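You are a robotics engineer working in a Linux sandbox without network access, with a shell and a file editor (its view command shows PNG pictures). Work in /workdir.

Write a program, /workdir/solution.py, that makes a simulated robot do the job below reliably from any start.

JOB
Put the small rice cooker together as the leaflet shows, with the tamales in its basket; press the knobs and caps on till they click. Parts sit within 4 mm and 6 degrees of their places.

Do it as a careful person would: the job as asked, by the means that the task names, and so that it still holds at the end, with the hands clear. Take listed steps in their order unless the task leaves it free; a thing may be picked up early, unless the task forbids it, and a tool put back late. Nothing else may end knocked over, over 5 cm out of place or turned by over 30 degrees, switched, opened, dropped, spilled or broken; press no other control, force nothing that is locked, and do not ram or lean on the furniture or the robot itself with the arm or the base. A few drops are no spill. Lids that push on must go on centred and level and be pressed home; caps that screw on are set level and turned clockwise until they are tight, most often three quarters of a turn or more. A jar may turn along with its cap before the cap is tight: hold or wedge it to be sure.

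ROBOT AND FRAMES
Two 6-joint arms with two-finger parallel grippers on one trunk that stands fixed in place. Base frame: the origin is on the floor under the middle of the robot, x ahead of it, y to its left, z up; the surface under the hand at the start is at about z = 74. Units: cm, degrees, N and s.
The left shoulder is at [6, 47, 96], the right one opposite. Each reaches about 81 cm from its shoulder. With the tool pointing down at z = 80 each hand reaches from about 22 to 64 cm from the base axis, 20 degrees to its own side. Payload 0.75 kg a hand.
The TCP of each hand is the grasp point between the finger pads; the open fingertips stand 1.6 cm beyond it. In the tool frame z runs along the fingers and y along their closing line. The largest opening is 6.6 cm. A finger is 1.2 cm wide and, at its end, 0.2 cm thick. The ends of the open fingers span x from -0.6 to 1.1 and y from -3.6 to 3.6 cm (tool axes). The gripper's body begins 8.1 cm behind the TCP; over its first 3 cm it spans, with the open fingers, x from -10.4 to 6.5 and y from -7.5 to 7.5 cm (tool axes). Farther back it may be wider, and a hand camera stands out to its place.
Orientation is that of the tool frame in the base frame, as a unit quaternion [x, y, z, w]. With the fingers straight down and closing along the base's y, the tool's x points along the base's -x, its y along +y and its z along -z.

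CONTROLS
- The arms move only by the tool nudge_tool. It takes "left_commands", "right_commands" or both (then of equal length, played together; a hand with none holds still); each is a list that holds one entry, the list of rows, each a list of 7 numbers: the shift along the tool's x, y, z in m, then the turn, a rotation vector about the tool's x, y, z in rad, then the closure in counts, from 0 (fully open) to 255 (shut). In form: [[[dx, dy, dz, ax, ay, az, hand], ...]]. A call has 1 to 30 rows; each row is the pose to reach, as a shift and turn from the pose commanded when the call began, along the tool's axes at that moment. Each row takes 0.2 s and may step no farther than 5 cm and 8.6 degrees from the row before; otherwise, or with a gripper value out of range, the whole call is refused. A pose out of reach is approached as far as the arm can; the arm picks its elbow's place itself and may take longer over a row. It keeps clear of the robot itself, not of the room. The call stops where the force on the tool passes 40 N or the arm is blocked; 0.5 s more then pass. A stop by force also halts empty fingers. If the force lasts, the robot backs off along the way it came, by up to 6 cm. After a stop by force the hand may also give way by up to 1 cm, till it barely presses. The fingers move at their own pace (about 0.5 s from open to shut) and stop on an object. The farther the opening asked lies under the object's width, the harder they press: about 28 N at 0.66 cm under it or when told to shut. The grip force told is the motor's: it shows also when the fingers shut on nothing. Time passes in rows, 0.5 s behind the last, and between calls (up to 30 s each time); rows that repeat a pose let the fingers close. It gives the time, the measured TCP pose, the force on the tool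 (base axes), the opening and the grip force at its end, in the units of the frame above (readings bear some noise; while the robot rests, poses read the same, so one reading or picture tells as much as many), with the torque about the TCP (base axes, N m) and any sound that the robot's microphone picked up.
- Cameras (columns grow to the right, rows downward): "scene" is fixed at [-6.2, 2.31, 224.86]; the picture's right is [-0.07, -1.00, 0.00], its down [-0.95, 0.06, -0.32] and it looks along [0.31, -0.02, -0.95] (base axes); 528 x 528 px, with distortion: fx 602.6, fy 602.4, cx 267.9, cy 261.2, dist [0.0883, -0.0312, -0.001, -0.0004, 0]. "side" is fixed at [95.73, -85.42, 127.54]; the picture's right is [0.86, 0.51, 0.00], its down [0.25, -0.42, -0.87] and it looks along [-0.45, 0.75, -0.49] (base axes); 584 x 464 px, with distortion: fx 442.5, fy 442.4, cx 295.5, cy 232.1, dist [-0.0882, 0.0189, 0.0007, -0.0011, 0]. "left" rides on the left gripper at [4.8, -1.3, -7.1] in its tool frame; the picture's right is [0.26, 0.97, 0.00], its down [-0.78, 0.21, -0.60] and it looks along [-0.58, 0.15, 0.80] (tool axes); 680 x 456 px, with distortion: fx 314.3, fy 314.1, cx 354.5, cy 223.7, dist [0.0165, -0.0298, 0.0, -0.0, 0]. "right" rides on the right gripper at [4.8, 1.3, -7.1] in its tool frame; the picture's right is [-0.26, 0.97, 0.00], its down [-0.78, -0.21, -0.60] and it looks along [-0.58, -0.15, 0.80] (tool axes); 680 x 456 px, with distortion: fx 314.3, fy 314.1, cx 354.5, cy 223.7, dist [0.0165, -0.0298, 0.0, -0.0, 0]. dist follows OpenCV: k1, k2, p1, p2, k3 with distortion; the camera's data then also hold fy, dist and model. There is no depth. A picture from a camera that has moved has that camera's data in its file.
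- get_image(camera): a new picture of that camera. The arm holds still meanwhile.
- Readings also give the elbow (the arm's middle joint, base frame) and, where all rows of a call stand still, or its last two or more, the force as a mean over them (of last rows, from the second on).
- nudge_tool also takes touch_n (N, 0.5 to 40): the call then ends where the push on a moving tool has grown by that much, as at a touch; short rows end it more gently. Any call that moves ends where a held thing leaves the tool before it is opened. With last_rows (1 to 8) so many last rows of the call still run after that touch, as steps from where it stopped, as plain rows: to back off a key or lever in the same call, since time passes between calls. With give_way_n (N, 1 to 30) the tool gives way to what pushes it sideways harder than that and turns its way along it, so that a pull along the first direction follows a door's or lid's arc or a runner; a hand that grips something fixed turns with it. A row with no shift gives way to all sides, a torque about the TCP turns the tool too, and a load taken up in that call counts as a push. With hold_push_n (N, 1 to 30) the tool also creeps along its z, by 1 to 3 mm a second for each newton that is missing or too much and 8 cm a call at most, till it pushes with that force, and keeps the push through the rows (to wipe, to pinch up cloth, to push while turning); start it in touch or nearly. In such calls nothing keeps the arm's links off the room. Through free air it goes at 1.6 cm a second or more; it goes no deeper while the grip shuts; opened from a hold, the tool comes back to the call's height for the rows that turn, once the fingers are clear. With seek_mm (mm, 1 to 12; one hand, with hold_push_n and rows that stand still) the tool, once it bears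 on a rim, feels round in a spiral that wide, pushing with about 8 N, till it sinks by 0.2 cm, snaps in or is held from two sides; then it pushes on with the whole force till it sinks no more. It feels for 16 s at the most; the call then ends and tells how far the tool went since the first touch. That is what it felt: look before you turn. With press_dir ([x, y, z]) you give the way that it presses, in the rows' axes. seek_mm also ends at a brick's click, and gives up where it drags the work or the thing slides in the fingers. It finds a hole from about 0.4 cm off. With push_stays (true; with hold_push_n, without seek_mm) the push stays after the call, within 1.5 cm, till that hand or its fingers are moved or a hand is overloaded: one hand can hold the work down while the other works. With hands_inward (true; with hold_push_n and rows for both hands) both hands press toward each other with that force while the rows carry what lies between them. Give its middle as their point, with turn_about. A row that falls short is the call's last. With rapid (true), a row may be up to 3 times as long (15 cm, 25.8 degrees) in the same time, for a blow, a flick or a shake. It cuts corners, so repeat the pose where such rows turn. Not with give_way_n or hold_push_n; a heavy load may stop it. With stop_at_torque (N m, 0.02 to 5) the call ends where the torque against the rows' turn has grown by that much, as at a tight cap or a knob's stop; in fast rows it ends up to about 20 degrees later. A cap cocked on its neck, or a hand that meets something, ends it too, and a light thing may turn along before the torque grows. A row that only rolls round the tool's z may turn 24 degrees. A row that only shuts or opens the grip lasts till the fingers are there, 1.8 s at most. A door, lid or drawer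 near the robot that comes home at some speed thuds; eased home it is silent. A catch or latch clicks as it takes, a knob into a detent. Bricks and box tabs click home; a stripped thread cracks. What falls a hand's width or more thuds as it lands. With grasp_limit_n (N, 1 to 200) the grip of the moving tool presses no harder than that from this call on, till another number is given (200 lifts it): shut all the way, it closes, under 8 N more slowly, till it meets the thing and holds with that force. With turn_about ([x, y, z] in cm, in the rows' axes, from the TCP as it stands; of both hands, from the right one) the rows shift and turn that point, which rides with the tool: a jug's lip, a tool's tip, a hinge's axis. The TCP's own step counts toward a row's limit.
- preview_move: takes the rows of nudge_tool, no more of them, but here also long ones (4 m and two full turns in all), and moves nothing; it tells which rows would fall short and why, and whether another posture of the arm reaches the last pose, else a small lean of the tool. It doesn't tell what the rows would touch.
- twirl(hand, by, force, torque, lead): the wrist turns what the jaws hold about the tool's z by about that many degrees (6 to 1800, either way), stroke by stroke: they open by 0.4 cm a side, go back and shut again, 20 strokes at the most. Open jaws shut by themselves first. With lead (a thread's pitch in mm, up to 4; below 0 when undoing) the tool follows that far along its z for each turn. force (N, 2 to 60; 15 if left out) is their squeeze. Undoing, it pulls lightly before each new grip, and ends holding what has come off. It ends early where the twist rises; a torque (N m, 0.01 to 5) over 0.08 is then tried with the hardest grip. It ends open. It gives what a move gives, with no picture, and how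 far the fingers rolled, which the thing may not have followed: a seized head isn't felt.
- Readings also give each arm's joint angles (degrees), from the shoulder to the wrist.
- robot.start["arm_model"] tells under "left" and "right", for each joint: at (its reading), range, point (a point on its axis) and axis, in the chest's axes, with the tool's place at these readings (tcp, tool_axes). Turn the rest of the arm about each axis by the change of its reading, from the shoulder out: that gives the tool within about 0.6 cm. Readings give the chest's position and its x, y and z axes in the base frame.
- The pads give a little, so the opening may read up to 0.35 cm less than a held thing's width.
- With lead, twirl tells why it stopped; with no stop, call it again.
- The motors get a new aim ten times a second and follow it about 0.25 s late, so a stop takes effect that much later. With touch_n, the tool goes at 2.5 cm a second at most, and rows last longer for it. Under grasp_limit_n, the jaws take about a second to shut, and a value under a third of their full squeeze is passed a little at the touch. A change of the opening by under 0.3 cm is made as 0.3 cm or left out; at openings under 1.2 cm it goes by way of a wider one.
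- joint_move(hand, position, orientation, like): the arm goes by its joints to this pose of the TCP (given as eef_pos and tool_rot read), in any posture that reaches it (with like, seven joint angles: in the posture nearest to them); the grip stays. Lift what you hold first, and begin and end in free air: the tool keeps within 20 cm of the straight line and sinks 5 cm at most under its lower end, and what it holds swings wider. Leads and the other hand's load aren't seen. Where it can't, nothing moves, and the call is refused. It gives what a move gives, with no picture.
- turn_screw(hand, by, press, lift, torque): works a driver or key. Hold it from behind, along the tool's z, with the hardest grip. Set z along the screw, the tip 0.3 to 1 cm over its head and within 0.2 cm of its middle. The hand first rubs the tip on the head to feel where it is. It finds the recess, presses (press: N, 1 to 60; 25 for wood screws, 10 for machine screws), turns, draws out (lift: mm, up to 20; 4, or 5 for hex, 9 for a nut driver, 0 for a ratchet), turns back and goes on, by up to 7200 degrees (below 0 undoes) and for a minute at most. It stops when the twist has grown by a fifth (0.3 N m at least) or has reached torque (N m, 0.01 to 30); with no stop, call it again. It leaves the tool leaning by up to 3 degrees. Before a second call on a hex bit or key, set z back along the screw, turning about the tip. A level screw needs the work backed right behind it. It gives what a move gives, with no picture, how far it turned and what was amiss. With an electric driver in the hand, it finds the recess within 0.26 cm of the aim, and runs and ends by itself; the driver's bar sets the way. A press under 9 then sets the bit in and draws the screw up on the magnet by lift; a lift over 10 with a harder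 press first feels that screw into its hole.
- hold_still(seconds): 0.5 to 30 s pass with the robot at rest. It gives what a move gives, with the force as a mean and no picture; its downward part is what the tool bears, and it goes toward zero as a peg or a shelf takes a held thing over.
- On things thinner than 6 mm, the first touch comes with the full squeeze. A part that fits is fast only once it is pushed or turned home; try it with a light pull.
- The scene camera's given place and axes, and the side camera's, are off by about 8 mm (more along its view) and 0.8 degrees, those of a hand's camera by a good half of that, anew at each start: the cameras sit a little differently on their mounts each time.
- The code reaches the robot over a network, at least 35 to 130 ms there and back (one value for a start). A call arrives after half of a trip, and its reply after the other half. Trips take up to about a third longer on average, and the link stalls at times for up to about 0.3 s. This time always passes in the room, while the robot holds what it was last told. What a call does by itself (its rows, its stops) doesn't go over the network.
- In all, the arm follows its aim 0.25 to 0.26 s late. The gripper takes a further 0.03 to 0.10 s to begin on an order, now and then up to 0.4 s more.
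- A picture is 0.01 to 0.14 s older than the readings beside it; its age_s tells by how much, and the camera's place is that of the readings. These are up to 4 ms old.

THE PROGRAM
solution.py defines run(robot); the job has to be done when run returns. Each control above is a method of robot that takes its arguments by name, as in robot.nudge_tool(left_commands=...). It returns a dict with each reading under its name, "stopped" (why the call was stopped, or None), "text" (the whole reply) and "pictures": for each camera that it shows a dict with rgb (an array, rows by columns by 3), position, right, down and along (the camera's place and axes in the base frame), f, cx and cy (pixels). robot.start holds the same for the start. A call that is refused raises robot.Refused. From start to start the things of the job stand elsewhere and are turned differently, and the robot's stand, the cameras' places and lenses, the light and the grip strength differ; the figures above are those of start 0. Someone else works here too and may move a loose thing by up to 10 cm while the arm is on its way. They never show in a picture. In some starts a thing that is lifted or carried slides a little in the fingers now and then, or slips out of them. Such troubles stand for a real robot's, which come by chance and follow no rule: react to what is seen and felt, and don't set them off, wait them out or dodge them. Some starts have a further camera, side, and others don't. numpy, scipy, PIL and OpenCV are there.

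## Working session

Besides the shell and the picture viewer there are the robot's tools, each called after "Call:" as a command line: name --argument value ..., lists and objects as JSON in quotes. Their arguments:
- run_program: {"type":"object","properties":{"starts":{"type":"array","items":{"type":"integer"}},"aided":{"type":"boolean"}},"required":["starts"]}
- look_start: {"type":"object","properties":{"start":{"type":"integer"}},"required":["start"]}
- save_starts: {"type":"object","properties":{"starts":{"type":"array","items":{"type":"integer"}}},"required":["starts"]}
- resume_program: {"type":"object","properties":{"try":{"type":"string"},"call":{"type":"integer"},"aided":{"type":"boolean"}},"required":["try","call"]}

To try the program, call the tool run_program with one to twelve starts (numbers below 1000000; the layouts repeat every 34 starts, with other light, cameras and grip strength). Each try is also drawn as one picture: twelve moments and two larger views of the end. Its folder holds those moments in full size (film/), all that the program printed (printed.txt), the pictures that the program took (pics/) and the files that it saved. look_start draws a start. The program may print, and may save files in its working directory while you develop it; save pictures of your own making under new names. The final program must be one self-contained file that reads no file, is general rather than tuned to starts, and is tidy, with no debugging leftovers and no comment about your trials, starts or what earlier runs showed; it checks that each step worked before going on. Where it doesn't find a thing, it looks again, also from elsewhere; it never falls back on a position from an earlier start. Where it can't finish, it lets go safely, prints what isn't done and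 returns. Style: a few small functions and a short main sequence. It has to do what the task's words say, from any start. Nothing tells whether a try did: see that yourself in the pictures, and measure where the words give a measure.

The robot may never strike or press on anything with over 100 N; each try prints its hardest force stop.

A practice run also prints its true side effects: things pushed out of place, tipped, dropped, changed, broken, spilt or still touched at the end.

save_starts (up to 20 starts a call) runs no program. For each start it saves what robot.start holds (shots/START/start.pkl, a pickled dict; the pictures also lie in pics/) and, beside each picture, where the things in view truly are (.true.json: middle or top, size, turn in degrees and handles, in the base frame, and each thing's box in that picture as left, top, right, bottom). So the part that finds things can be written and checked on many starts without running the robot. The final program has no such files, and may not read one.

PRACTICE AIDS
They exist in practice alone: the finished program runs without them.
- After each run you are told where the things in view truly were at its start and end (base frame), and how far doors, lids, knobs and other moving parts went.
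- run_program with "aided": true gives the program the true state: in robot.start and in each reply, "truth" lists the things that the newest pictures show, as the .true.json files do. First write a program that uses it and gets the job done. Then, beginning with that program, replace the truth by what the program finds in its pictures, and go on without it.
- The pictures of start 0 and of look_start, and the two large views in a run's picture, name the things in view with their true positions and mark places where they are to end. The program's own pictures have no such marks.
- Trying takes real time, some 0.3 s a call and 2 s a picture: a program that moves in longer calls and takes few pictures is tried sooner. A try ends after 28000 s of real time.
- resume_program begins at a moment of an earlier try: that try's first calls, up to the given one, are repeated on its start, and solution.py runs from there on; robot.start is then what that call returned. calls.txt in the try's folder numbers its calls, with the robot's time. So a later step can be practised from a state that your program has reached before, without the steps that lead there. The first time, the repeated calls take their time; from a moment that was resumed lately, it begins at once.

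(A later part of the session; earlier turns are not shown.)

```bash
cd /workdir && sed -n 1,300p src/i_job.py
```

```text
# ---------------------------------------------------------------- handling

# A part, the one that bears it, its place on that and its turn against the body; the height over that place
# where it has to find its way in, the height where it is clear of everything, and whether it clicks.
Step = namedtuple("Step", "name base offset yaw entry clear click")
STEPS = (
    Step("timer knob", "body", (-2.6, -12.9, 4.04), 0, 0.78, 0.9, True),
    Step("button cap", "body", (2.6, -12.9, 4.04), 0, 0.78, 0.9, True),
    Step("pot", "body", (0, 0, 3.98), 0, 7.45, 7.6, False),
    Step("basket", "pot", (0, 0, 8.63), 0, 0.6, 0.8, False),
    Step("tamale", "basket", (0, 4.24, 1.2), 0, 0.0, 0.5, False),
    Step("tamale", "basket", (0, -4.24, 1.2), 0, 0.0, 0.5, False),
    Step("tamale", "basket", (0, 0, 1.2), 0, 0.0, 0.5, False),
    Step("inner lid", "basket", (0, 0, 4.28), 0, 0.7, 0.8, False),
    Step("outer lid", "inner lid", (0, 0, 0.2), 0, 2.0, 4.2, False),
    Step("float valve", "outer lid", (-5.5, 0, 1.15), 0, 1.22, 1.3, False),
    Step("vent cap", "outer lid", (5.5, 0, 2.4), 0, 0.9, 1.2, True),
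    Step("lid knob", "inner lid", (0, 0, 4.2), 0, 0.9, 1.0, True),
    Step("paddle holder", "body", (9.3, -8.4, 3.95), 0, 4.45, 4.5, False),
    Step("drip cup", "body", (-9.3, -8.4, 5.22), 0, 3.18, 3.2, False),
    Step("paddle", "paddle holder", (0, 0, 0.45), 47.9, 5.65, 5.8, False),
)
HOVER = 2.4
TURNABLE = ("basket", "outer lid")
WATCHED = (*BIG, "tamale", "paddle")

# Where a part is tried, three times a look, relative to where it is believed to go in.
PECKS = np.vstack([np.zeros((2, 3)), turn(EZ, 137.5 * np.arange(16)) @ EX * np.linspace(0.08, 0.25, 16)[:, None]])


def ideal(step):
    """The part's place in the body's frame."""
    below = next((ideal(other) for other in STEPS if other.name == step.base), np.eye(4))
    return below @ upright(step.offset, step.yaw)


def seat(things, step, trueness=0.0):
    """Where the part belongs: on its base as that now sits or, with more trueness, as that ought to sit."""
    base, body = (next(thing for thing in things if thing.name == name) for name in (step.base, "body"))
    axes = body.pose[:3, :3]
    if step.base in TURNABLE:
        axes = axes @ turn(EZ, wrap(heading((inv(body.pose) @ base.pose)[:3, 0]), KINDS[step.base].period))
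    pose = frame(base.pose[:3, 3], axes) @ upright(step.offset, step.yaw)
    return twisted(pose, twist_between(pose, body.pose @ ideal(step)) * trueness * [1, 1, 0, 0, 0, 1])


def variants(step):
    """The poses, relative to the seat, in which the part may be let go, and how little each is liked."""
    turns = [upright((0, 0, 0), yaw) for yaw in range(0, 360, KINDS[step.name].period or 10)]
    if step.name == "tamale":
        return [(frame((0, 0, drop + 0.011 * abs(lean)), turn(EX, lean)) @ pose, abs(lean) / 12 + 2 * drop)
                for pose in turns for lean in range(-21, 22, 7) for drop in (0.05, 0.45)]
    if step.name == "paddle":
        return [(pose @ upright((0, 0, 0), skew), abs(skew) / 4) for pose in turns for skew in (0, 12, -12)]
    return [(shifted(pose, 0.4 * EZ * (step.name == "pot")), 0.0) for pose in turns]


def misfit(part, goal):
    """How far the part's middle is aside from and above the goal, how far it tilts and how far it is turned."""
    local, kind = inv(goal) @ part.pose, KINDS[part.name]
    x, y, z = apply(local, kind.height / 2 * EZ)
    yaw = abs(wrap(heading(local[:3, 0]), kind.period)) if kind.period else 0.0
    return np.array([np.hypot(x, y), abs(z - kind.height / 2), angle(local[:3, 2], EZ), yaw])


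def fault(things, part):
    """How far the part is off its seat; 1 is as far as is allowed."""
    if part.step.click or part.parent is None:
        return 0.0 if part.clicked else np.inf
    allowed = np.array([0.4, 0.45, 2.6 if part.name in BIG else 6, 3.6 if part.name in TURNABLE else 6])
    truenesses = (0, 0.85) if part.name in WATCHED and part.name != "paddle" else (0,)
    return max((misfit(part, seat(things, part.step, trueness)) / allowed).max() for trueness in truenesses)


def tool_goal(arm, target, rise=0.0):
    """The tool pose that brings the held part, as it now sits in the fingers, over the target."""
    part, target = arm.held, shifted(target, rise * EZ)
    held = inv(arm.tool.pose) @ part.pose
    if not KINDS[part.name].period:
        target = target @ upright((0, 0, 0), heading((arm.grasp @ held)[:3, 0]))
    return target @ inv(held)


def holding(arm):
    return arm.held is not None and arm.opening > HOLDS[arm.held.name].width / 2


def opening_for(cell, part, move):
    """As wide an opening as there is room for round the part."""
    hold, q = HOLDS[part.name], move.arm.solve(part.pose @ move.grasp)
    openings = np.minimum(hold.width + np.maximum([3.0, 2.0, 1.4, 0], hold.room), WIDEST)
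    rooms = np.array([gaps(*move.arm.balls(q, opening), cell.things, min(lowest(part.name, part.pose), TABLE + 0.4))
                      for opening in openings])
    return openings[np.argmax(rooms > min(0.3, rooms[-1] - 0.05))]


def reach_for(cell, part, move):
    """Brings the open fingers round the part, seeing on the way that it is still where it was."""
    arm, planned = move.arm, part.pose
    cell.withdraw(arm.partner)
    arm.set_fingers(opening_for(cell, part, move))
    cell.travel(arm, arm.solve(part.pose @ move.grasp @ frame(-BACK_OFF * EZ)))
    for _ in range(2):
        view = cell.view(arm)
        share = cell.track([view], part)
        check("pick", cell, part, share, [view])  # DBG
        if share < (FAINT if part.name == "tamale" else FAIR):
            cell.lost.add(part)
            raise Trouble(f"the {part.name} is not where it was")
        cell.refresh([view])
        if np.linalg.norm(twist_between(planned, part.pose) / spread(1.5, 12)) > 1:
            raise Trouble(f"the {part.name} stands otherwise than was thought")
        for _ in range(3):
            lag = arm.lag(part.pose @ move.grasp)
            if np.linalg.norm(lag) > 0.22 and not (0 < lag[2] < 0.6 and arm.reading("contact_force")[2] > 9):
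                arm.move(part.pose @ move.grasp)


def grip(cell, part, move):
    """Shuts the fingers on the part, which from then on rides with them."""
    arm, width, opening = move.arm, HOLDS[part.name].width, move.arm.opening
    cell.lost.add(part)
    arm.set_fingers(0, grasp_limit_n=5 if part.name == "tamale" else 200)
    note("grip", arm.opening, arm.reading("finger_force"), arm.lag(part.pose @ move.grasp), arm.reading("contact_force"))  # DBG
    if not -0.55 < arm.opening - width < 0.3 or arm.opening < width / 2:
        arm.set_fingers(opening)
        raise Trouble(f"the fingers missed the {part.name}")
    aside = apply(inv(arm.tool.pose) @ part.pose @ move.grasp, PAD)[1]
    arm.pinch.local, arm.held, arm.grasp, arm.clicked, arm.snags = frame(PAD), part, move.grasp, False, 0
    cell.attach(part, arm.pinch, spread(0.02, 0.1))
    part.local = shifted(part.local, -aside * EY)
    cell.belief.doubt(arm.pinch, spread(0.1, 1.5 if part.name in WATCHED else 0.7))


def lift_up(cell, arm, height):
    lifted = shifted(arm.tool.pose, height * EZ)
    for _ in range(3):
        arm.move(lifted)
        if arm.lag(lifted)[2] > -0.8:
            break
    examine(cell, arm, [cell.view(arm)])


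def examine(cell, arm, views):
    """Sees how the part sits in the fingers, allowing for more and more of a slide."""
    part, best = arm.held, (-1, None)
    before = cell.belief.save()
    for scale in (1, 4):
        cell.belief.doubt(arm.pinch, scale * spread((0.1, 0.03, 0.1), 1.2 if part.name in BIG else (0.4, 1, 0.4)), 1)
        share = cell.track(views, part) - 0.015 * scale
        best = max(best, (share, cell.belief.save()), key=lambda option: option[0])
        cell.belief.restore(before)
        if share > SURE:
            break
    cell.belief.restore(best[1])
    cell.refresh(views)
    check("held", cell, part, best[0], views)  # DBG
    if best[0] < 0.2 or not holding(arm):
        raise Trouble(f"the {part.name} has slipped")


def watch(cell, arm):
    """Takes a hand to where its camera sees the whole cooker."""
    x, y, _ = cell.named("body")[0].pose[:3, 3]
    cell.travel(arm, spot(arm, x - 13, y * arm.side + 22, 105, -62, 30))
    if arm.opening < WIDEST - 0.3:
        arm.set_fingers(WIDEST)


def see_cooker(cell, step, views):
    """Sees anew where the body, the step's base and the lid are, as far as they show; they may have been pushed a little."""
    for thing in cell.things:
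        if thing.name == "body" or thing.parent and thing.name in (step.base, "outer lid") and thing.step is not step:
            amount = max(view.support(thing, cell.things)[1] for view in views)
            if amount > (40 if step.name in BIG else 6):
                yaw = 0.15 if thing.name == "body" else 1.5 * (thing.name in TURNABLE)
                cell.belief.doubt(thing, spread((0.055, 0.055, 0.007), (0.02, 0.02, yaw)), 1)
                share = cell.track(views, thing)
                note("cooker", thing.name, round(share, 2), round(amount))  # DBG
                if share < FAIR and amount > 60:
                    cell.lost |= {thing, *cell.named("body")}
                    raise Trouble(f"the {thing.name} is not where it was")


def look_over(cell, step, eyes):
    """Sees how the first of the hands holds its part over the cooker."""
    views = [cell.view(eye) for eye in eyes]
    see_cooker(cell, step, views)
    examine(cell, eyes[0], views)
    check("over", cell, eyes[0].held, 0, views, step)  # DBG


def peck(arm, goal, entry):
    """Comes down lightly on the entry, from just above. Tells whether the part has gone in."""
    def height():
        return arm.lag(goal)[2]

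    arm.move(shifted(goal, (entry + 0.3) * EZ), 0.3)
    free = arm.reading("contact_force")[2]
    for _ in range(3):
        arm.move(shifted(goal, (entry - 0.6) * EZ), 0.2)
        note("peck", arm.lag(goal), "of", entry, "F", free, arm.reading("contact_force"))  # DBG
        if height() < entry - 0.3 or arm.reading("contact_force")[2] > free + 3:
            break
    return height() < entry - 0.3


def press_home(arm, goal):
    """Pushes harder and harder, as long as the part is well in, till it clicks."""
    for force in (8, 15, 21, 27):
        if not arm.clicked and arm.lag(goal)[2] < (0.6 if force == 8 else 0.4):
            arm.push(force)
            note("push", force, arm.lag(goal), arm.reading("contact_force"))  # DBG
    arm.push(0)
    return arm.clicked


def insert(cell, step, arm, variant, eyes):
    """Lines the held part up from above, always ending on the way down, and tries round till it goes in."""
    def goal(rise=0.0):
        return tool_goal(arm, seat(cell.things, step, 0.5 * (step.name == "tamale")) @ variant, rise)

    entry, refusals = step.entry - variant[2, 3], 0
    for offsets in PECKS.reshape(-1, 3, 3):
        for rise in (step.clear + 1.2, max(entry, 0) + 0.9):
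            look_over(cell, step, eyes)
            arm.move(goal(rise), 0.3)
        for offset in offsets:
            if entry <= 0 or peck(arm, shifted(goal(), offset), entry):
                for _ in range(3):
                    if arm.lag(goal())[2] > 0.2 and not arm.clicked:
                        arm.move(goal(), 0.3)
                check("down", cell, arm.held, 0, [], step)  # DBG
                if press_home(arm, goal()) if step.click else arm.lag(goal())[2] < 0.45:
                    return
                refusals += 1
                break
            arm.move(goal(entry + 1.0), 0.3)
        arm.move(goal(step.clear + HOVER))
        cell.belief.doubt(arm.pinch, spread(0.03, (0.3, 3, 0.3)), 1)
        if refusals > 1:
            break
    raise Trouble(f"the {step.name} does not go in")


def settle(cell, step, arm, variant, eyes):
    """Shifts the held part within the play of its seat till it is seen to sit well."""
    for allowed in (0.13, 0.16, 0.2, 0.25, np.inf):
        look_over(cell, step, eyes)
        target = seat(cell.things, step, 0.6 * (step.name != "paddle")) @ variant
        if np.all(misfit(arm.held, target) < allowed * np.array([1, 2.2, 15, 11])):
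            break
        for rise in (0.4, 0.0):
            arm.move(tool_goal(arm, target, rise), 0.2)


def inspect(cell, part, eyes):
    """Sees how a part that was let go has come to sit, and how its loose neighbours do."""
    views = [cell.view(eye) for eye in eyes]
    see_cooker(cell, part.step, views)
    for thing in [part] + [other for other in cell.named(part.name) if other is not part and other.parent]:
        cell.belief.doubt(thing, spread((0.1, 0.1, 0.01), (0.1, 0.1, 1.5 * (KINDS[part.name].period > 0))), 1)
        share = cell.track(views, thing)
        _, above, tilt, _ = misfit(thing, seat(cell.things, thing.step))
        check("placed", cell, thing, share, views, thing.step)  # DBG
        if share < FAIR and thing is part and not part.clicked:
            raise Trouble(f"the {part.name} is not to be seen in its place")
        if above < 0.25 and tilt < (1.6 if part.name in BIG else 3) and part.name != "paddle":
            cell.belief.level(thing, part.step.offset[2])
    cell.refresh(views)
    cell.lost.discard(part)
    check("final", cell, part, fault(cell.things, part), [], part.step)  # DBG


def place(cell, step, arm, variant, engaged):
    """Puts the held part in its seat unless it is engaged there, lets go of it and looks how it has come to sit."""
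    part, eyes = arm.held, [arm, arm.partner] if step.name in WATCHED else [arm]
    if not engaged:
        cell.travel(arm, arm.solve(tool_goal(arm, seat(cell.things, step) @ variant, step.clear + HOVER)))
    for eye in eyes[1:]:
        watch(cell, eye)
    if not engaged:
        insert(cell, step, arm, variant, eyes)
    if step.name in WATCHED:
        settle(cell, step, arm, variant, eyes)
    goal = seat(cell.things, step)
    x, y, _ = (inv(goal) @ part.pose)[:3, 3] * (step.name in WATCHED)
    part.parent, part.local = None, goal @ upright((x, y, 0), heading((inv(goal) @ part.pose)[:3, 0]))
    cell.attach(part, cell.named(step.base)[0], spread((0.15, 0.15, 0.2), 2) if not step.click else spread(0.05, 0.5))
    part.clicked, part.placings = step.click, part.placings + 1
    let_go(arm)
    if step.name in BIG:
        watch(cell, arm)
    inspect(cell, part, eyes)


def let_go(arm):
    hold, arm.held = HOLDS[arm.held.name], None
    arm.set_fingers(hold.width + hold.room)
    arm.move(arm.tool.pose @ frame(-BACK_OFF * EZ))
```

```bash
cd /workdir && sed -n 301,600p src/i_job.py
```

```text
def put_down(cell, arm, target):
    """Lowers the held part to the target on the table, and lets go of it."""
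    part = arm.held
    with contextlib.suppress(Trouble):
        arm.move(tool_goal(arm, target, 0.8))
        for _ in range(3):
            if arm.lag(tool_goal(arm, target))[2] > 0.15 and arm.reading("contact_force")[2] < 9:
                arm.move(tool_goal(arm, target, -0.1), 0.2)
    cell.put(part, twisted(target, twist_between(target, part.pose) * [1, 1, 0, 0, 0, 1]))
    let_go(arm)


def carry(cell, arm, target):
    """Takes the held part to a place on the table."""
    cell.travel(arm, arm.solve(tool_goal(arm, target, HOVER)))
    with contextlib.suppress(Trouble):
        examine(cell, arm, [cell.view(arm)])
    put_down(cell, arm, target)


def drag(cell, arm, target):
    """Slides the body, which is too heavy to be carried, toward the target as far as it follows."""
    body, start = arm.held, arm.held.pose
    way = twist_between(start, target) * [1, 1, 0, 0, 0, 1]
    with contextlib.suppress(Trouble):
        for share in np.linspace(0, 1, int(np.linalg.norm(way * [1, 1, 0, 0, 0, 9]) / 2.5) + 2)[1:]:
            goal = tool_goal(arm, twisted(start, share * way), 0.2)
            arm.move(goal, 0.25)
            note("drag", round(share, 2), arm.lag(goal), arm.reading("contact_force"), arm.opening)  # DBG
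            if np.linalg.norm(arm.lag(goal)) > 2.5:
                break
    cell.put(body, twisted(start, twist_between(start, body.pose) * [1, 1, 0, 0, 0, 1]))
    cell.lost.add(body)
    let_go(arm)


def free_hand(cell, arm):
    """Puts down what the hand holds, as a last resort right below it, and backs out from among the things."""
    part, arm.snags = arm.held, arm.snags + 1
    arm.set_fingers(0 if part else max(arm.opening, 1))
    if holding(arm) and arm.snags < 4:
        grasp = np.array([arm.grasp, inv(part.pose) @ arm.tool.pose])
        rest = min(cell.rests(part), default=part.pose, key=lambda rest: grasp_costs(
            arm, part.name, rest, grasp, HOVER, cell.others(part)).clip(0, 50).sum())
        if cell.clearance(arm, arm.q[None])[0] < 0.5:
            arm.move(shifted(arm.tool.pose, 3 * EZ))
        carry(cell, arm, rest)
    elif holding(arm):
        with contextlib.suppress(Trouble):
            while lowest(part.name, part.pose) > TABLE + 0.2 and arm.reading("contact_force")[2] < 9:
                arm.move(shifted(arm.tool.pose, -0.7 * EZ))
    elif not part and cell.clearance(arm, arm.q[None])[0] < 1:
        with contextlib.suppress(Trouble):
            arm.move(arm.tool.pose @ frame(-BACK_OFF * EZ))
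    if arm.held:
        below = part.step and misfit(part, seat(cell.things, part.step))[0] < 2
        part.parent, part.local = None, seat(cell.things, part.step) if below else upright((*part.pose[:2, 3], TABLE))
        cell.attach(part, cell.named(part.step.base)[0] if below else None, spread(0.3, 3))
        cell.lost.add(part)
        let_go(arm)


def recover(cell):
    """After trouble: frees the hands and finds what was lost sight of, on the cooker or on the table."""
    for arm in cell.arms:
        free_hand(cell, arm)
    for thing in sorted(cell.lost, key=lambda thing: (thing.name != "body", thing.name)):
        if not ((thing.parent or thing.name == "body") and thing in cell.things and see_again(cell, thing)):
            cell.search(thing)


def see_again(cell, thing):
    """Looks from both sides for the body, or a part on it, near where it is believed to be."""
    for arm in cell.arms:
        watch(cell, arm)
    views = [cell.view(arm) for arm in cell.arms]
    cell.refresh(views)
    cell.belief.doubt(thing, spread(0.7, 4), 1)
    share = cell.track(views, thing)
    check("inspect", cell, thing, share, views)  # DBG
    if share > (FAIR if thing.parent else SURE):
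        cell.lost.discard(thing)
    return thing not in cell.lost


# ---------------------------------------------------------------- what to do next

# A part and its move, how far to lift it first, and whether it is engaged in its seat already.
Errand = namedtuple("Errand", "part move lift engaged")
AWKWARD = 9.0


def lift_of(part):
    return part.step.clear + 1 if part.parent else 4.5 if part.name == "paddle" else 2.0


def loose_parts(cell):
    return [thing for thing in cell.things if thing.parent is None and thing.name not in ("body", *FIXTURES)]


def awkwardness(pose):
    """How badly the body stands for the arms; up to 1 will do."""
    x, y = pose[..., 0, 3], pose[..., 1, 3]
    askew = wrap(heading(pose[..., :3, 0]) + 90 - 2 * y - 8 * np.sign(y))
    return np.max([(np.hypot(x - 6, 47 - np.abs(y)) - 57) / 9.5, (48 - x) / 12, np.abs(y) / 14, np.abs(askew) / 60], 0)


def finished(pose):
    """The big pieces of the finished cooker in this pose."""
    return [Thing("body", pose)] + [Thing(step.name, pose @ ideal(step)) for step in STEPS if step.name in BIG]


def strands(cell, pose, crowded=False):
    """Whether the finished cooker, in this pose, would keep the arms from a part that they could take up else."""
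    def cost(part, things):
        gone = ["body", *itertools.takewhile(part.name.__ne__, (step.name for step in STEPS))]
        crowd = [thing for thing in cell.others(part) if crowded and thing.name not in gone]
        return np.min(first_costs(cell.arms, part, lift_of(part), things + crowd))

    return any(cost(part, finished(pose)) > 4 > cost(part, []) for part in loose_parts(cell)
               if np.linalg.norm(part.pose[:3, 3] - pose[:3, 3]) < 24)


def clear_away(cell, part, rests, ghosts=()):
    """An errand that takes the part to one of the rests, an early one rather, or None."""
    others, targets = cell.others(part), [(rest, 0.003 * i) for i, rest in enumerate(rests)]
    first = first_costs(cell.arms, part, lift_of(part), others)
    move = best_move(cell.arms, part.name, grasps(part.name)[0], first, targets, HOVER, [*others, *ghosts])
    return Errand(part, move._replace(final=False), lift_of(part), False) if move.cost < AWKWARD else None


def stroke(cell, body, way, others):
    """An errand that drags the body as far through these poses as one grasp allows, or None."""
    (holds, dislike), errand = grasps("body"), None
    worst = np.array(first_costs(cell.arms, body, 1, others))
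    for pose in way[1:]:
        for arm, costs in zip(cell.arms, worst):
            ok = costs < 3
            costs[ok] = np.maximum(costs[ok], dislike[ok] + grasp_costs(arm, "body", pose, holds[ok], 1, others))
        if worst.min() < 3:
            side, i = np.unravel_index(worst.argmin(), worst.shape)
            errand = Errand(body, Move(worst.min(), cell.arms[side], holds[i], pose, False), 0, False)
    return errand


def stands(cell, body, others):
    """Better poses for the body, best first, each with the things that are in the way of sliding it there."""
    steps = np.mgrid[-7:8, -7:8, -11:12].reshape(3, -1).T
    poses = upright(body.pose[:3, 3] + steps * [1.5, 1.5, 0], heading(body.pose[:3, 0]) + 15 * steps[:, 2])
    ways = (np.rint(np.linspace(0, steps, 12)).astype(int) - steps[0]) @ [15 * 23, 23, 1]
    (points, radii), foot = body.shape.skin, body.shape.corners[body.shape.corners[:, 2] < 1]
    rooms = np.array([np.concatenate([gaps(apply(batch, points), radii, [thing], 0) for batch in np.split(poses, 15)])
                      for thing in others])
    blocks = rooms[:, ways].min(1) < np.minimum(rooms[:, ways[0]] - 0.1, 1.2)
    troubles = [9 if thing.name in FIXTURES or np.min(first_costs(cell.arms, thing, lift_of(thing), cell.others(thing))) > 6
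                else 0.3 + 0.3 * (thing.name in (*BIG, *TOP_HEAVY)) for thing in others]
    mats = cell.on_mat(apply(poses, foot)).sum(1)
    costs = (awkwardness(poses) + troubles @ blocks + 0.15 * (mats[ways].max(0) - mats[ways[0]]) - 0.1 * rooms.min(0).clip(1.2)
             + np.linalg.norm(steps * [0.03, 0.03, 0.02], axis=1))
    good = (awkwardness(poses) < max(awkwardness(body.pose) - 0.2, 0.88)) & steps.any(1)
    costs = np.where(good & (apply(poses, foot)[..., 0].min(1) > cell.bounds[0, 0] - 3), costs, 9).reshape(-1, 23)
    good = (costs < 5) & (costs <= np.sort(costs)[:, 2:3])
    return [(poses[i], list(itertools.compress(others, blocks[:, i]))) for i in sorted(np.flatnonzero(good), key=costs.item)]


def bring_round(cell):
    """An errand toward standing the empty body better, if it is too far, faces away or shuts a part off; else None."""
    body = cell.named("body")[0]
    if body.placings > 7 or any(thing.parent for thing in cell.things if thing.name in BIG):
        return None
    if awkwardness(body.pose) < 1 and not strands(cell, body.pose):
        return None
    others, body.placings = [thing for thing in cell.things if not thing.rides_on(body)], body.placings + 1
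    for pose, blockers in stands(cell, body, others):
        if awkwardness(pose) > 1 or not (strands(cell, pose) or strands(cell, pose, True)):
            way = [twisted(body.pose, share * twist_between(body.pose, pose)) for share in np.linspace(0, 1, 9)]
            ghosts = [Thing("body", stop) for stop in way[1:-1]] + finished(pose)
            errand = stroke(cell, body, way, [thing for thing in others if thing not in blockers])
            if errand and blockers:
                errand = clear_away(cell, blockers[0], cell.rests(blockers[0], blockers[0].pose[:2, 3], ghosts), ghosts)
            if errand:
                note("stand", pose[:2, 3], heading(pose[:3, 0]).round(), [thing.name for thing in blockers])  # DBG
                return errand
    body.placings = np.inf


def onward(cell, step, part, things, rests):
    """The next errand for a part on its way to its seat."""
    goal = seat(cell.things, step)
    engaged = bool(part.parent) and part.name in WATCHED and np.all(misfit(part, goal) < (1, 0.3, 8, 20))
    lift = 0.2 if engaged else lift_of(part)
    targets = [(goal @ pose, cost) for pose, cost in variants(step)
               if not engaged or angle((goal @ pose)[:3, 0], part.pose[:3, 0]) < 25]
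    move = plan(cell.arms, part, lift, targets, 0.5 if engaged else step.clear + HOVER, things, [] if engaged else rests)
    return Errand(part, move, lift, engaged)


def make_room(cell, step, errand):
    """An errand that takes a loose thing out of the way of this one, if that helps; else this one."""
    part, places = errand.part, np.array([errand.part.pose[:3, 3], seat(cell.things, step)[:3, 3], (cell.bounds[0, 0] + 4, 0, TABLE)])
    near = sorted((thing.shape.distance(apply(inv(thing.pose), places)).min(), i, thing)
                  for i, thing in enumerate(loose_parts(cell)) if thing is not part)
    for *_, blocker in near[:6]:
        things = [thing for thing in cell.others(part) if thing is not blocker]
        freed = onward(cell, step, part, things, cell.rests(part)[:60])
        if freed.move.cost < min(AWKWARD, errand.move.cost - 2):
            arm, grasp = freed.move.arm, freed.move.grasp[None]
            rests = [rest for rest in cell.rests(blocker, blocker.pose[:2, 3]) if sum(
                grasp_costs(arm, part.name, pose, grasp, rise, [Thing(blocker.name, rest)])[0]
                for pose, rise in ((part.pose, freed.lift), (freed.move.target, HOVER))) < freed.move.cost + 0.2]
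            if first := clear_away(cell, blocker, rests):
                return first
    return errand


def next_errand(cell, step):
    """What to take up next, and where to put it, to get on with the step."""
    parts = [part for part in cell.things if part.step is step] or [part for part in cell.named(step.name) if not part.step]
    for name, found in (("body", cell.named("body")), (step.name, parts)):
        if not found:
            cell.lost = {Thing(name, upright((50, 0, TABLE)))}
            raise Trouble(f"the {name} has not been seen yet")
    if errand := bring_round(cell):
        return errand
    errands = [onward(cell, step, part, cell.others(part), []) for part in parts]
    errand = min(errands, key=lambda errand: errand.move.cost)
    if errand.move.cost > 5 - 2 * (step.name != "tamale") and not errand.engaged:
        errands = [onward(cell, step, part, cell.others(part), cell.rests(part)) for part in parts]
        errand = min(errands, key=lambda errand: errand.move.cost)
    errand = make_room(cell, step, errand) if errand.move.cost > AWKWARD and not errand.engaged else errand
    if errand.move.arm is None:
        cell.lost.add(errand.part)
        errand.part.placings += 2
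        raise Trouble(f"no arm can take the {step.name} to its place")
    return errand


def suited_target(cell, step, arm):
    """The pose in its seat that suits the way in which the held part has come to sit in the fingers."""
    part = arm.held
    targets = [(seat(cell.things, step) @ pose, cost) for pose, cost in variants(step)]
    move = best_move([arm], part.name, (inv(part.pose) @ arm.tool.pose)[None], [np.zeros(1)], targets,
                     step.clear + HOVER, cell.others(part))
    if move.arm is None:
        raise Trouble(f"the {part.name} is held the wrong way")
    return move.target


def advance(cell, step):
    """Runs one errand toward getting the step done."""
    part, move, lift, engaged = next_errand(cell, step)
    part.step, variant = step if move.final else part.step, inv(seat(cell.things, step)) @ move.target
    note("plan", part.name, move.arm.name, round(move.cost, 2), move.final or (move.target[:2, 3].round(), heading(move.target[:3, 0]).round()), "engaged" * int(engaged), "tilt", angle(move.grasp[:3, 2], -EZ).round(), "lean", angle(variant[:3, 2], EZ).round(), variant[2, 3].round(1), move.grasp[0, 3].round(1))  # DBG
    part.failures.append(move)
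    reach_for(cell, part, move)
    grip(cell, part, move)
    if part.name == "body":
        drag(cell, move.arm, move.target)
    else:
        lift_up(cell, move.arm, lift)
        if move.final and part.name == "paddle" and not engaged:
            variant = inv(seat(cell.things, step)) @ suited_target(cell, step, move.arm)
        place(cell, step, move.arm, variant, engaged) if move.final else carry(cell, move.arm, move.target)
    part.failures.pop()


def pending(cell, strict=False):
    """The steps that are not done. A part that is nearly right is corrected a few times, unless it is covered."""
    done = {part.step: part for part in cell.things if part.step and part.parent}
    top = max((i for i, step in enumerate(STEPS) if step in done and step.name in (*BIG, "lid knob")), default=0)

    def allowed(i, part):
        if strict or i < top:
            return 1 if strict else np.inf
        laden = any(other.parent is part for other in cell.things)
        return 2.5 if part.placings > 4 else 1.3 if laden else 0.62 + 0.1 * part.placings

    return [step for i, step in enumerate(STEPS)
            if step not in done or done[step] in cell.lost or fault(cell.things, done[step]) > allowed(i, done[step])]


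def assemble(cell):
    """Works through the steps, with as many errands and fresh attempts as each takes."""
    attempts, troubled = Counter(), False
    while steps := pending(cell):
        attempts[steps[0]] += 1
        if attempts[steps[0]] > 24:
            raise Trouble(f"the {steps[0].name} could not be put in its place")
        try:
            recover(cell) if troubled or cell.lost else advance(cell, steps[0])
            troubled = False
            checkpoint(cell)  # DBG
        except Trouble as trouble:
            note("TROUBLE", trouble)  # DBG
            troubled = True
```

```bash
cd /workdir && cat dev/lg.sh; for s in 2 15 32 7; do echo "== $s"; grep -n -A400 "plan paddle \(left\|right\)" runs/017_start$s/printed.txt | grep -E "rolls|paddle" | cut -c1-190 | head -48; done
```

```text
#!/bin/bash
# lg.sh run from to
grep -v '^$' runs/$1/printed.txt | awk -v a=$2 -v b=$3 '{n=substr($1,2,length($1)-2)+0; if(n>=a&&n<=b)print}' | sed -E 's/ +/ /g; s/\[ /[/g; s/ \]/]/g' | cut -c1-${4:-170}
== 2
353:[445] plan paddle right 0.25 True  tilt 50.0 lean 0.0 -0.0 -0.0
354-[449] rolls [0.54 0.54 0.53 0.41 0.38 0.38 0.32 0.32 0.32]
355-[449] pick paddle 0.54/0.02  | err [ 0.28  0.27 -0.02] T0 dy-0
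356-[452] rolls [0.55 0.45 0.45 0.44 0.53 0.35 0.35 0.35 0.36 0.37 0.36]
357-[452] pick paddle 0.55/0.02  | err [ 0.31  0.26 -0.03] T0 dy3
359-[455] rolls [0.63 0.6  0.54 0.57 0.51]
360-[455] held paddle 0.62/0.00  | err [ 0.35  0.26 -0.  ] T1 dy3 hand [-0.   -0.01  0.02] [ 0.3 -0.2 -0.3]
363-[461] rolls [0.55 0.57 0.48 0.46 0.48 0.55 0.46 0.46 0.46]
364-[461] held paddle 0.58/0.25  | err [ 0.05  0.09 -0.02] T1 dy-12 hand [-0.01 -0.01  0.03] [ 0.3 -0.3 -0.3]
365-[461] over paddle 0.00/0.25  off [-0.02  0.06  8.33] t0.3 y14.1 | err [-0.14  0.12 -0.07] T1 dy-12 z8.8 hand [-0.01 -0.01  0.03] [ 0.3 -0.3 -0.3]
368-[464] rolls [0.54 0.52 0.52 0.49 0.5  0.49 0.51]
369-[464] held paddle 0.53/0.22  | err [ 0.    0.13 -0.08] T1 dy-12 hand [-0.03 -0.01  0.06] [ 0.2 -0.2 -0.2]
370-[464] over paddle 0.00/0.22  off [-0.05  0.04  6.88] t0.3 y0.3 | err [-0.19  0.16 -0.12] T1 dy-12 z7.4 hand [-0.03 -0.01  0.06] [ 0.2 -0.2 -0.2]
372-[468] down paddle 0.00  off [-0.15  0.04  0.04] t0.1 y0.2 hand [-0.03 -0.01  0.06] [ 0.2 -0.2 -0.2]
375-[470] cooker paddle holder 0.6 52
376-[470] rolls [0.49 0.47 0.49 0.45 0.46 0.45 0.48 0.41 0.48 0.44 0.43 0.44 0.43 0.44 0.43]
377-[470] held paddle 0.47/0.16  | err [ 0.08  0.14 -0.13] T1 dy-12 hand [-0.04 -0.01  0.08] [ 0.2 -0.2 -0.2]
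378-[470] over paddle 0.00/0.16  off [-0.06  0.03  0.03] t0.1 y0.1 | err [ 0.04  0.05 -0.07] T1 dy-12 z0.5 hand [-0.04 -0.01  0.08] [ 0.2 -0.2 -0.2]
381-[474] cooker paddle holder 0.58 53
382-[474] rolls [0.61 0.57 0.6  0.39 0.4  0.38 0.6 ]
383-[474] placed paddle 0.59/0.48  off [-0.02  0.03 -0.04] t0.6 y0.1 | err [-0.05  0.   -0.14] T0 dy-12 z0.5
384-[474] final paddle 0.21  off [-0.01  0.04 -0.03] t0.7 y0.4 | err [-0.04 -0.   -0.13] T0 dy-13 z0.5
== 15
352:[445] plan paddle right 6.32 (array([ 45., -35.]), np.float64(-120.0))  tilt 105.0 lean 90.0 -3.0 -0.2
353-[450] rolls [0.66 0.63 0.6  0.34 0.33 0.34 0.37 0.39 0.39]
354-[450] pick paddle 0.66/0.28  | err [ 0.17 -0.05 -0.06] T90 dy-1
355-[452] rolls [0.61 0.57 0.56 0.27 0.27 0.26 0.32 0.32 0.32]
356-[452] pick paddle 0.61/0.13  | err [ 0.12 -0.08 -0.04] T90 dy-1
358-[455] rolls [0.37 0.36 0.36 0.33 0.3  0.3  0.3  0.31 0.3  0.23 0.25 0.24 0.27 0.28 0.28]
359-[455] rolls [0.36 0.36 0.36 0.32 0.32 0.32 0.31 0.31 0.31 0.23 0.23 0.23 0.28 0.28 0.28]
360-[455] held paddle 0.35/0.23  | err [ 0.1  -0.11 -0.03] T90 dy-1 hand [-0.03 -0.    0.01] [ 0.1 -0.5 -0.1]
361-[459] rolls [0.55 0.52 0.55 0.28 0.28 0.28 0.32 0.32 0.32]
362-[459] held paddle 0.54/0.05  | err [ 0.07 -0.04 -0.06] T90 dy0 hand [-0.05 -0.01  0.05] [ 0.1 -0.5 -0.1]
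364:[463] plan paddle right 1.72 True  tilt 55.0 lean 0.0 -0.0 -0.2
365-[467] rolls [0.74 0.71 0.74 0.64 0.73]
366-[467] pick paddle 0.74/0.62  | err [0.11 0.05 0.01] T90 dy-0
367-[469] rolls [0.71 0.43 0.45 0.45 0.7  0.36 0.36 0.37 0.6 ]
368-[469] pick paddle 0.71/0.01  | err [ 0.1   0.08 -0.05] T90 dy-0
370-[472] rolls [0.55 0.51 0.53 0.4  0.42 0.42 0.38 0.37 0.37]
371-[472] held paddle 0.53/0.36  | err [ 0.02  0.05 -0.09] T90 dy-0 hand [-0.01 -0.06  0.02] [ 0.2 -0.3 -0.2]
374-[478] cooker paddle holder 0.59 48
375-[478] rolls [0.68 0.61 0.66 0.49 0.49 0.49 0.59]
376-[478] held paddle 0.60/0.41  | err [-0.08  0.08 -0.1 ] T1 dy-1 hand [ 0.01 -0.06  0.01] [ 0.4 -0.1 -0.3]
377-[478] over paddle 0.00/0.41  off [ 0.07 -0.23  8.08] t0.5 y14.5 | err [-0.17  0.14 -0.12] T1 dy-1 z8.6 hand [ 0.01 -0.06  0.01] [ 0.4 -0.1 -0.3]
380-[481] cooker paddle holder 0.58 48
381-[481] rolls [0.74 0.67 0.7  0.44 0.45 0.44 0.66]
382-[481] held paddle 0.66/0.42  | err [-0.08 -0.01 -0.07] T1 dy-1 hand [ 0.02 -0.06  0.  ] [ 0.4 -0.1 -0.3]
383-[481] over paddle 0.00/0.42  off [ 0.21 -0.04  6.91] t0.2 y11.9 | err [-0.16  0.09 -0.09] T1 dy-1 z7.4 hand [ 0.02 -0.06  0.  ] [ 0.4 -0.1 -0.3]
385-[485] down paddle 0.00  off [ 0.04  0.07 -0.02] t0.1 y12.2 hand [ 0.02 -0.06  0.  ] [ 0.4 -0.1 -0.3]
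388-[487] cooker paddle holder 0.63 52
389-[487] rolls [0.58 0.41 0.46 0.4  0.54 0.35 0.35 0.36 0.31 0.3  0.31]
390-[487] held paddle 0.57/0.33  | err [-0.05  0.02 -0.13] T1 dy-1 hand [ 0.02 -0.06  0.01] [ 0.4 -0.2 -0.4]
391-[487] over paddle 0.00/0.33  off [ 0.1   0.14 -0.05] t0.3 y11.9 | err [-0.12  0.1  -0.15] T1 dy-1 z0.5 hand [ 0.02 -0.06  0.01] [ 0.4 -0.2 -0.4]
394-[491] cooker paddle holder 0.68 58
395-[491] rolls [0.63 0.6  0.61 0.58 0.48 0.42 0.48]
396-[491] placed paddle 0.63/0.80  off [ 0.09  0.13 -0.04] t0.9 y10.8 | err [-0.08  0.11 -0.14] T0 dy0 z0.5
397-[491] final paddle 1.66  off [ 0.09  0.13 -0.05] t0.9 y10.0 | err [-0.07  0.11 -0.15] T0 dy1 z0.5
399:[491] plan paddle right 0.08 True engaged tilt 40.0 lean 0.0 0.0 -0.4
400-[496] rolls [0.63 0.62 0.62 0.34 0.25 0.26 0.24 0.14 0.3 ]
401-[496] pick paddle 0.63/0.38  | err [ 0.05  0.02 -0.11] T0 dy-1
402-[498] rolls [0.6  0.58 0.59 0.2  0.26 0.25 0.29 0.29 0.29]
403-[498] pick paddle 0.60/0.30  | err [ 0.05 -0.02 -0.11] T0 dy-1
405-[501] rolls [0.5  0.5  0.4  0.32 0.23 0.43 0.41 0.41 0.19 0.19 0.18 0.4  0.41 0.41]
406-[501] held paddle 0.49/0.04  | err [ 0.02 -0.1  -0.16] T1 dy-1 hand [-0.02  0.    0.02] [-0.4 -0.3  0.4]
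409-[504] cooker paddle holder 0.65 64
410-[504] rolls [0.5  0.38 0.39 0.38 0.43 0.42 0.43 0.19 0.22 0.2  0.4  0.4  0.4 ]
411-[504] held paddle 0.49/0.06  | err [ 0.03 -0.07 -0.16] T1 dy-1 hand [-0.04  0.    0.04] [-0.4 -0.3  0.4]
412-[504] over paddle 0.00/0.06  off [-0.09  0.04  0.21] t0.4 y11.8 | err [-0.01 -0.   -0.19] T1 dy-1 z0.8 hand [-0.04  0.    0.04] [-0.4 -0.3  0.4]
415-[508] cooker paddle holder 0.6 68
416-[508] rolls [0.47 0.47 0.47 0.33 0.33 0.33 0.39 0.39 0.39 0.21 0.23 0.21 0.39 0.41 0.39]
417-[508] held paddle 0.46/0.10  | err [-0.04 -0.09 -0.17] T1 dy-1 hand [-0.05 -0.    0.06] [-0.3 -0.2  0.3]
== 32
340:[411] plan paddle right 6.75 (array([ 46., -43.]), np.float64(180.0))  tilt 120.0 lean 90.0 -3.0 0.0
341-[415] rolls [0.44 0.5  0.51 0.38 0.37 0.37 0.42 0.43 0.43 0.24 0.31 0.31]
342-[415] pick paddle 0.52/0.55  | err [-0.05  0.02 -0.32] T90 dy-0
343-[415] TROUBLE the paddle stands otherwise than was thought
345:[417] plan paddle right 8.16 (array([ 46., -43.]), np.float64(180.0))  tilt 115.0 lean 90.0 -3.0 0.0
346-[420] rolls [0.55 0.46 0.46 0.47 0.45 0.49 0.49 0.33 0.33 0.32 0.45 0.43 0.43]
347-[420] pick paddle 0.55/0.54  | err [-0.02  0.03 -0.32] T90 dy-1
348-[422] rolls [0.57 0.42 0.42 0.42 0.47 0.48 0.48 0.32 0.33 0.33 0.37 0.37 0.37]
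349-[422] pick paddle 0.57/0.43  | err [-0.01  0.04 -0.31] T90 dy-1
351-[425] rolls [0.58 0.52 0.54 0.37 0.35 0.35 0.31 0.31 0.3 ]
352-[425] held paddle 0.56/0.38  | err [ 0.01 -0.03 -0.26] T90 dy-1 hand [ 0.02 -0.02 -0.01] [-0.1 -1.9 -0.2]
353-[428] rolls [0.55 0.54 0.52 0.3  0.3  0.3  0.29 0.29 0.29]
354-[428] held paddle 0.54/0.24  | err [ 0.12 -0.12 -0.16] T90 dy-1 hand [ 0.04 -0.02 -0.  ] [-0.1 -2.  -0.1]
356:[432] plan paddle right 1.96 True  tilt 55.0 lean 0.0 0.0 -0.2
357-[436] rolls [0.74 0.73 0.74 0.62 0.72]
358-[436] pick paddle 0.74/0.57  | err [ 0.19 -0.17  0.01] T90 dy0
359-[438] rolls [0.7  0.52 0.71 0.44 0.45 0.45 0.6 ]
360-[438] pick paddle 0.72/0.07  | err [ 0.19 -0.13 -0.01] T90 dy0
362-[441] rolls [0.56 0.52 0.55 0.49 0.44 0.44 0.41 0.4  0.4 ]
363-[441] held paddle 0.55/0.36  | err [ 0.17 -0.16 -0.01] T90 dy0 hand [ 0.01 -0.06  0.05] [ 0.1 -0.5 -0.1]
366-[446] cooker paddle holder 0.62 72
367-[446] rolls [0.66 0.63 0.64 0.46 0.49 0.46 0.52]
368-[446] held paddle 0.63/0.23  | err [ 0.02 -0.05 -0.08] T2 dy-1 hand [ 0.06 -0.06  0.  ] [ 0.   0.2 -0. ]
369-[446] over paddle 0.00/0.23  off [-0.26 -0.26  7.58] t1.8 y12.1 | err [-0.09 -0.   -0.12] T2 dy-1 z8.1 hand [ 0.06 -0.06  0.  ] [ 0.   0.2 -0. ]
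372-[449] cooker paddle holder 0.62 70
373-[449] rolls [0.62 0.6  0.6  0.44 0.44 0.44 0.46 0.4  0.4 ]
374-[449] held paddle 0.58/0.18  | err [-0.04 -0.08 -0.08] T0 dy-1 hand [ 0.08 -0.06 -0.01] [0.  0.3 0. ]
375-[449] over paddle 0.00/0.18  off [-0.07  0.05  7.37] t0.3 y11.8 | err [-0.16 -0.02 -0.13] T0 dy-1 z7.9 hand [ 0.08 -0.06 -0.01] [0.  0.3 0. ]
377-[453] down paddle 0.00  off [-0.16 -0.12 -0.08] t0.4 y11.6 hand [ 0.08 -0.06 -0.01] [0.  0.3 0. ]
380-[455] cooker paddle holder 0.59 60
381-[455] rolls [0.53 0.52 0.52 0.25 0.22 0.25 0.27 0.29 0.28]
382-[455] held paddle 0.50/0.20  | err [ 0.07 -0.09 -0.11] T0 dy-0 hand [ 0.06 -0.06  0.01] [-0.1  0.4  0.2]
383-[455] over paddle 0.00/0.20  off [-0.13 -0.06 -0.05] t0.4 y11.2 | err [-0.06 -0.09 -0.15] T0 dy-0 z0.5 hand [ 0.06 -0.06  0.01] [-0.1  0.4  0.2]
386-[459] cooker paddle holder 0.64 61
387-[459] rolls [0.54 0.54 0.52 0.32 0.27 0.26 0.39 0.23 0.38]
388-[459] placed paddle 0.58/0.36  off [-0.13 -0.05 -0.  ] t0.4 y11.0 | err [-0.09 -0.1  -0.1 ] T0 dy-0 z0.5
389-[459] final paddle 1.83  off [-0.13 -0.06  0.  ] t0.4 y11.0 | err [-0.09 -0.1  -0.1 ] T0 dy-0 z0.5
391:[459] plan paddle right 0.13 True engaged tilt 45.0 lean 0.0 -0.0 -0.4
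392-[464] rolls [0.53 0.51 0.52 0.21 0.13 0.14 0.15 0.16 0.16]
393-[464] pick paddle 0.53/0.60  | err [ 0.03 -0.11 -0.06] T0 dy-0
394-[466] rolls [0.53 0.49 0.48 0.48 0.45 0.34 0.36 0.19 0.24 0.24 0.25 0.27 0.27]
395-[466] pick paddle 0.53/0.44  | err [ 0.01 -0.12 -0.07] T0 dy-0
397-[469] rolls [0.45 0.47 0.47 0.26 0.28 0.28 0.36 0.38 0.38 0.15 0.23 0.23 0.37 0.41 0.41]
398-[469] held paddle 0.45/0.46  | err [ 0.08 -0.05 -0.07] T1 dy-1 hand [ 0.   -0.01  0.03] [ 0.1 -0.  -0.1]
401-[472] cooker paddle holder 0.6 78
402-[472] rolls [0.47 0.47 0.47 0.27 0.29 0.27 0.39 0.42 0.41 0.2  0.22 0.2  0.37 0.4  0.37]
403-[472] rolls [0.44 0.5  0.3  0.26 0.27 0.39 0.45 0.39 0.23 0.19 0.19 0.37 0.37 0.37]
404-[472] held paddle 0.40/0.30  | err [ 0.   -0.09 -0.17] T0 dy-1 hand [0.03 0.01 0.06] [ 0.1 -0.1 -0. ]
== 7
395:[493] plan paddle right 0.1 True  tilt 40.0 lean 0.0 0.0 -0.4
396-[498] rolls [0.64 0.62 0.64 0.22 0.24 0.24 0.23 0.26 0.26]
397-[498] pick paddle 0.66/0.17  | err [ 0.07  0.05 -0.14] T0 dy1
398-[502] rolls [0.59 0.56 0.55 0.26 0.29 0.29 0.28 0.28 0.28]
399-[502] pick paddle 0.59/0.15  | err [ 0.08  0.05 -0.15] T0 dy0
401-[506] rolls [0.54 0.46 0.49 0.49 0.45 0.46 0.46 0.27 0.31 0.32 0.45 0.47 0.47]
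402-[506] held paddle 0.52/0.13  | err [ 0.08  0.06 -0.19] T0 dy0 hand [-0.03 -0.02  0.03] [ 0.  -0.3 -0. ]
405-[512] cooker paddle holder 0.38 14
406-[512] rolls [0.55 0.57 0.49 0.49 0.48 0.46 0.44 0.42 0.47 0.48 0.47]
407-[512] held paddle 0.59/0.08  | err [-0.1   0.07 -0.09] T2 dy-1 hand [-0.05 -0.01  0.04] [ 0.1 -0.  -0.2]
408-[512] over paddle 0.00/0.08  off [0.52 0.13 8.15] t1.7 y1.1 | err [-0.1   0.07 -0.15] T2 dy-1 z8.6 hand [-0.05 -0.01  0.04] [ 0.1 -0.  -0.2]
411-[515] cooker paddle holder 0.38 14
412-[515] rolls [0.57 0.53 0.49 0.47 0.49 0.4  0.38 0.4  0.48 0.48 0.48]
413-[515] held paddle 0.57/0.04  | err [-0.1   0.02 -0.11] T1 dy-1 hand [-0.05 -0.02  0.06] [ 0.1  0.  -0.2]
414-[515] over paddle 0.00/0.04  off [-0.05 -0.03  6.93] t0.1 y0.5 | err [-0.13  0.05 -0.17] T1 dy-1 z7.4 hand [-0.05 -0.02  0.06] [ 0.1  0.  -0.2]
416-[519] down paddle 0.00  off [0.01 0.01 0.02] t0.2 y0.1 hand [-0.05 -0.02  0.06] [ 0.1  0.  -0.2]
419-[521] cooker paddle holder 0.61 58
420-[521] rolls [0.47 0.46 0.47 0.44 0.45 0.44 0.29 0.28 0.3  0.18 0.23 0.24 0.31 0.32 0.31]
421-[521] held paddle 0.45/0.06  | err [-0.16  0.02 -0.11] T0 dy0 hand [-0.05 -0.02  0.07] [ 0.   0.  -0.2]
422-[521] over paddle 0.00/0.06  off [-0.08  0.    0.04] t0.1 y0.5 | err [-0.15 -0.03 -0.06] T0 dy0 z0.6 hand [-0.05 -0.02  0.07] [ 0.   0.  -0.2]
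425-[525] cooker paddle holder 0.57 58
426-[525] rolls [0.62 0.61 0.6  0.43 0.2  0.43 0.25 0.4  0.23]
427-[525] placed paddle 0.61/0.03  off [-0.06 -0.01 -0.03] t0.8 y0.4 | err [-0.05 -0.07 -0.13] T0 dy-0 z0.5
428-[525] final paddle 0.21  off [-0.06 -0.01 -0.04] t0.9 y0.4 | err [-0.04 -0.07 -0.14] T0 dy-1 z0.5
```

```bash
cd /workdir && grep -h " peck " runs/017_start*/printed.txt | sed -E 's/.*peck \[ *([-0-9. e]+)\] of ([-0-9.e]+) F ([-0-9.]+).*/\3/' | sort -n | awk '{a[NR]=$1} END{print NR, a[1], a[int(NR*.05)], a[int(NR*.5)], a[int(NR*.95)], a[int(NR*.98)], a[NR]}'; for s in 2 7 10 17 40 38 15 32; do echo "== $s"; grep -E "(final|placed) outer lid" runs/017_start$s/printed.txt | cut -c1-150 | tail -1; done; cat dev/tr.py; cat dev/score.py; python dev/score.py 017
```

```text
130 -5.2 -2.9 2.0 3.7 6.4 25.8
== 2
[328] final outer lid 0.15  off [ 0.    0.06 -0.  ] t0.1 y0.3 | err [ 0.    0.05 -0.8 ] T0 dy-1 z0.2
== 7
[376] final outer lid 0.30  off [-0.01  0.07 -0.  ] t0.3 y0.1 | err [-0.04 -0.03 -0.8 ] T0 dy0 z0.2
== 10
[346] final outer lid 0.34  off [ 0.09 -0.05 -0.  ] t0.2 y0.1 | err [-0.01 -0.06 -0.8 ] T0 dy-0 z0.2
== 17
[516] final outer lid 0.22  off [ 0.07 -0.    0.01] t0.1 y0.0 | err [ 0.07 -0.   -0.79] T0 dy-1 z0.2
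== 40
[368] final outer lid 0.44  off [ 0.16  0.08 -0.  ] t0.2 y0.1 | err [ 0.09 -0.   -0.8 ] T0 dy0 z0.2
== 38
[398] final outer lid 0.34  off [ 0.05  0.   -0.01] t0.3 y0.0 | err [ 0.06 -0.1  -0.8 ] T0 dy-0 z0.2
== 15
[333] final outer lid 0.20  off [-0.07  0.02 -0.  ] t0.3 y0.1 | err [ 0.03  0.01 -0.8 ] T0 dy-1 z0.2
== 32
[297] final outer lid 0.35  off [ 0.04 -0.03 -0.01] t0.3 y0.3 | err [ 0.04 -0.04 -0.81] T0 dy-1 z0.2
"""tr.py run a b [name]: raw readings per call"""
import sys,pickle,numpy as np
np.set_printoptions(precision=1,suppress=True,linewidth=200)
log=pickle.load(open('/workdir/runs/%s/log.pkl'%sys.argv[1],'rb')); nm=sys.argv[4:] 
for i in range(int(sys.argv[2]),int(sys.argv[3])+1):
    n,k,o,t=log[i]
    tr=' '.join('%s y%d T%d z%s'%(x['centre'],x['yaw'],x['tilt'],x['foot_top_z']) for x in o.get('truth') or [] if any(m in x['name'] for m in nm))
    if n!='nudge_tool': print(i,n,k,tr); continue
    h='left' if 'left_commands' in k else 'right'
    print(i,h,len(k[h+'_commands'][0]),'t%.0f'%o['t'],np.array(o[h+'_eef_pos']),'F',np.array(o[h+'_contact_force']),'op',o[h+'_opening'],(o['stopped'] or '')[:60],o.get('heard') or '',tr)
"""true errors of the parts against their bases, from an aided log: score.py RUN [trace start name]"""
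import sys,glob,pickle,numpy as np
N={'small cooker body':'body','small inner pot':'pot','steamer basket':'basket','rice paddle':'paddle'}
def rot(a): a=np.radians(a); return np.array([[np.cos(a),-np.sin(a),0],[np.sin(a),np.cos(a),0],[0,0,1]])
def wrap(a,p): return (a+p/2)%p-p/2
# centre offsets in the base's frame
P={'timer knob':('body',(-2.6,-12.9,-.8),0),'button cap':('body',(2.6,-12.9,-.9),0),'pot':('body',(0,0,3.0),0),'basket':('pot',(0,0,6.4),180),'tamale':('basket',(0,4.24,-.1),180),
'inner lid':('basket',(0,0,4.4),0),'outer lid':('inner lid',(0,0,-.4),360),'float valve':('outer lid',(-5.5,0,.5),0),'vent cap':('outer lid',(5.5,0,1.3),0),'lid knob':('inner lid',(0,0,2.7),0),
'paddle holder':('body',(9.3,-8.4,1.2),0),'drip cup':('body',(-9.3,-8.4,1.9),0),'paddle':('paddle holder',(0,0,6.0),180)}
def errors(T):
    """T: name -> list of truth"""
    out={}; b=T['body'][0]
    for n,(base,off,per) in P.items():
        if n not in T or base not in T: continue
        B=T[base][0]; c=np.array(B['centre'])+(rot(b['yaw'])@[.15,2.7,0] if base=='body' else 0); yaw=B['yaw'] if base in('basket','outer lid') else b['yaw']
        for x in T[n]:
            d=rot(yaw).T@(x['centre']-c); k=n
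            if n=='tamale': l=int(np.clip(round(d[1]/4.24),-1,1)); d=d-np.array(off)*[1,l,1]; k='tamale%d'%l
            else: d=d-off
            if np.linalg.norm(d)<2.5: out[k]=(d,wrap(x['yaw']-yaw-47.9*(n=='paddle'),per) if per else 0,x['tilt'])
    return out
def states(log):
    T={}
    for i,(n,k,o,t) in enumerate(log):
        now={}
        for x in o.get('truth') or []: now.setdefault(N.get(x['name'],x['name']),[]).append(x)
        T.update(now); yield i,T,now
if __name__=='__main__':
  for run in sorted(glob.glob('/workdir/runs/%s_start%s'%(sys.argv[1],sys.argv[2] if len(sys.argv)>2 else '*'))):
    log=pickle.load(open(run+'/log.pkl','rb')); E={}; last=None
    for i,T,now in states(log):
        if 'body' not in T: continue
        e={k:v for k,v in errors(T).items() if k.rstrip('-01') in now and P[k.rstrip('-01')][0] in now}; E.update(e)
        if len(sys.argv)>3:
            s=' '.join('%s(%.1f %.1f %.1f|%d T%d)'%(k[:2]+k[-2:],*v[0],v[1],v[2]) for k,v in e.items() if k.rstrip('-01') in sys.argv[3].split(','))
            if s and s!=last: print(i,s); last=s
    print(run.split('start')[1].ljust(4),len(E),' '.join('%s %.1f%s%s'%(k[:2]+k[-1],10*np.linalg.norm(v[0]),'/%d'%v[1] if abs(v[1])>2.5 else '','/T%d'%v[2] if v[2]>1 else '') for k,v in E.items() if np.linalg.norm(v[0])>.25 or abs(v[1])>2.5 or v[2]>1))
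10   15 
15   15 
17   15 ta1 3.3 ta0 2.8
2    15 ta1 2.7 oud 1.0/-4 pae 1.0/12
32   15 
38   15 oud 0.0/-3
40   15 ta1 2.7 ta1 2.5 oud 1.0/3
7    15 
```

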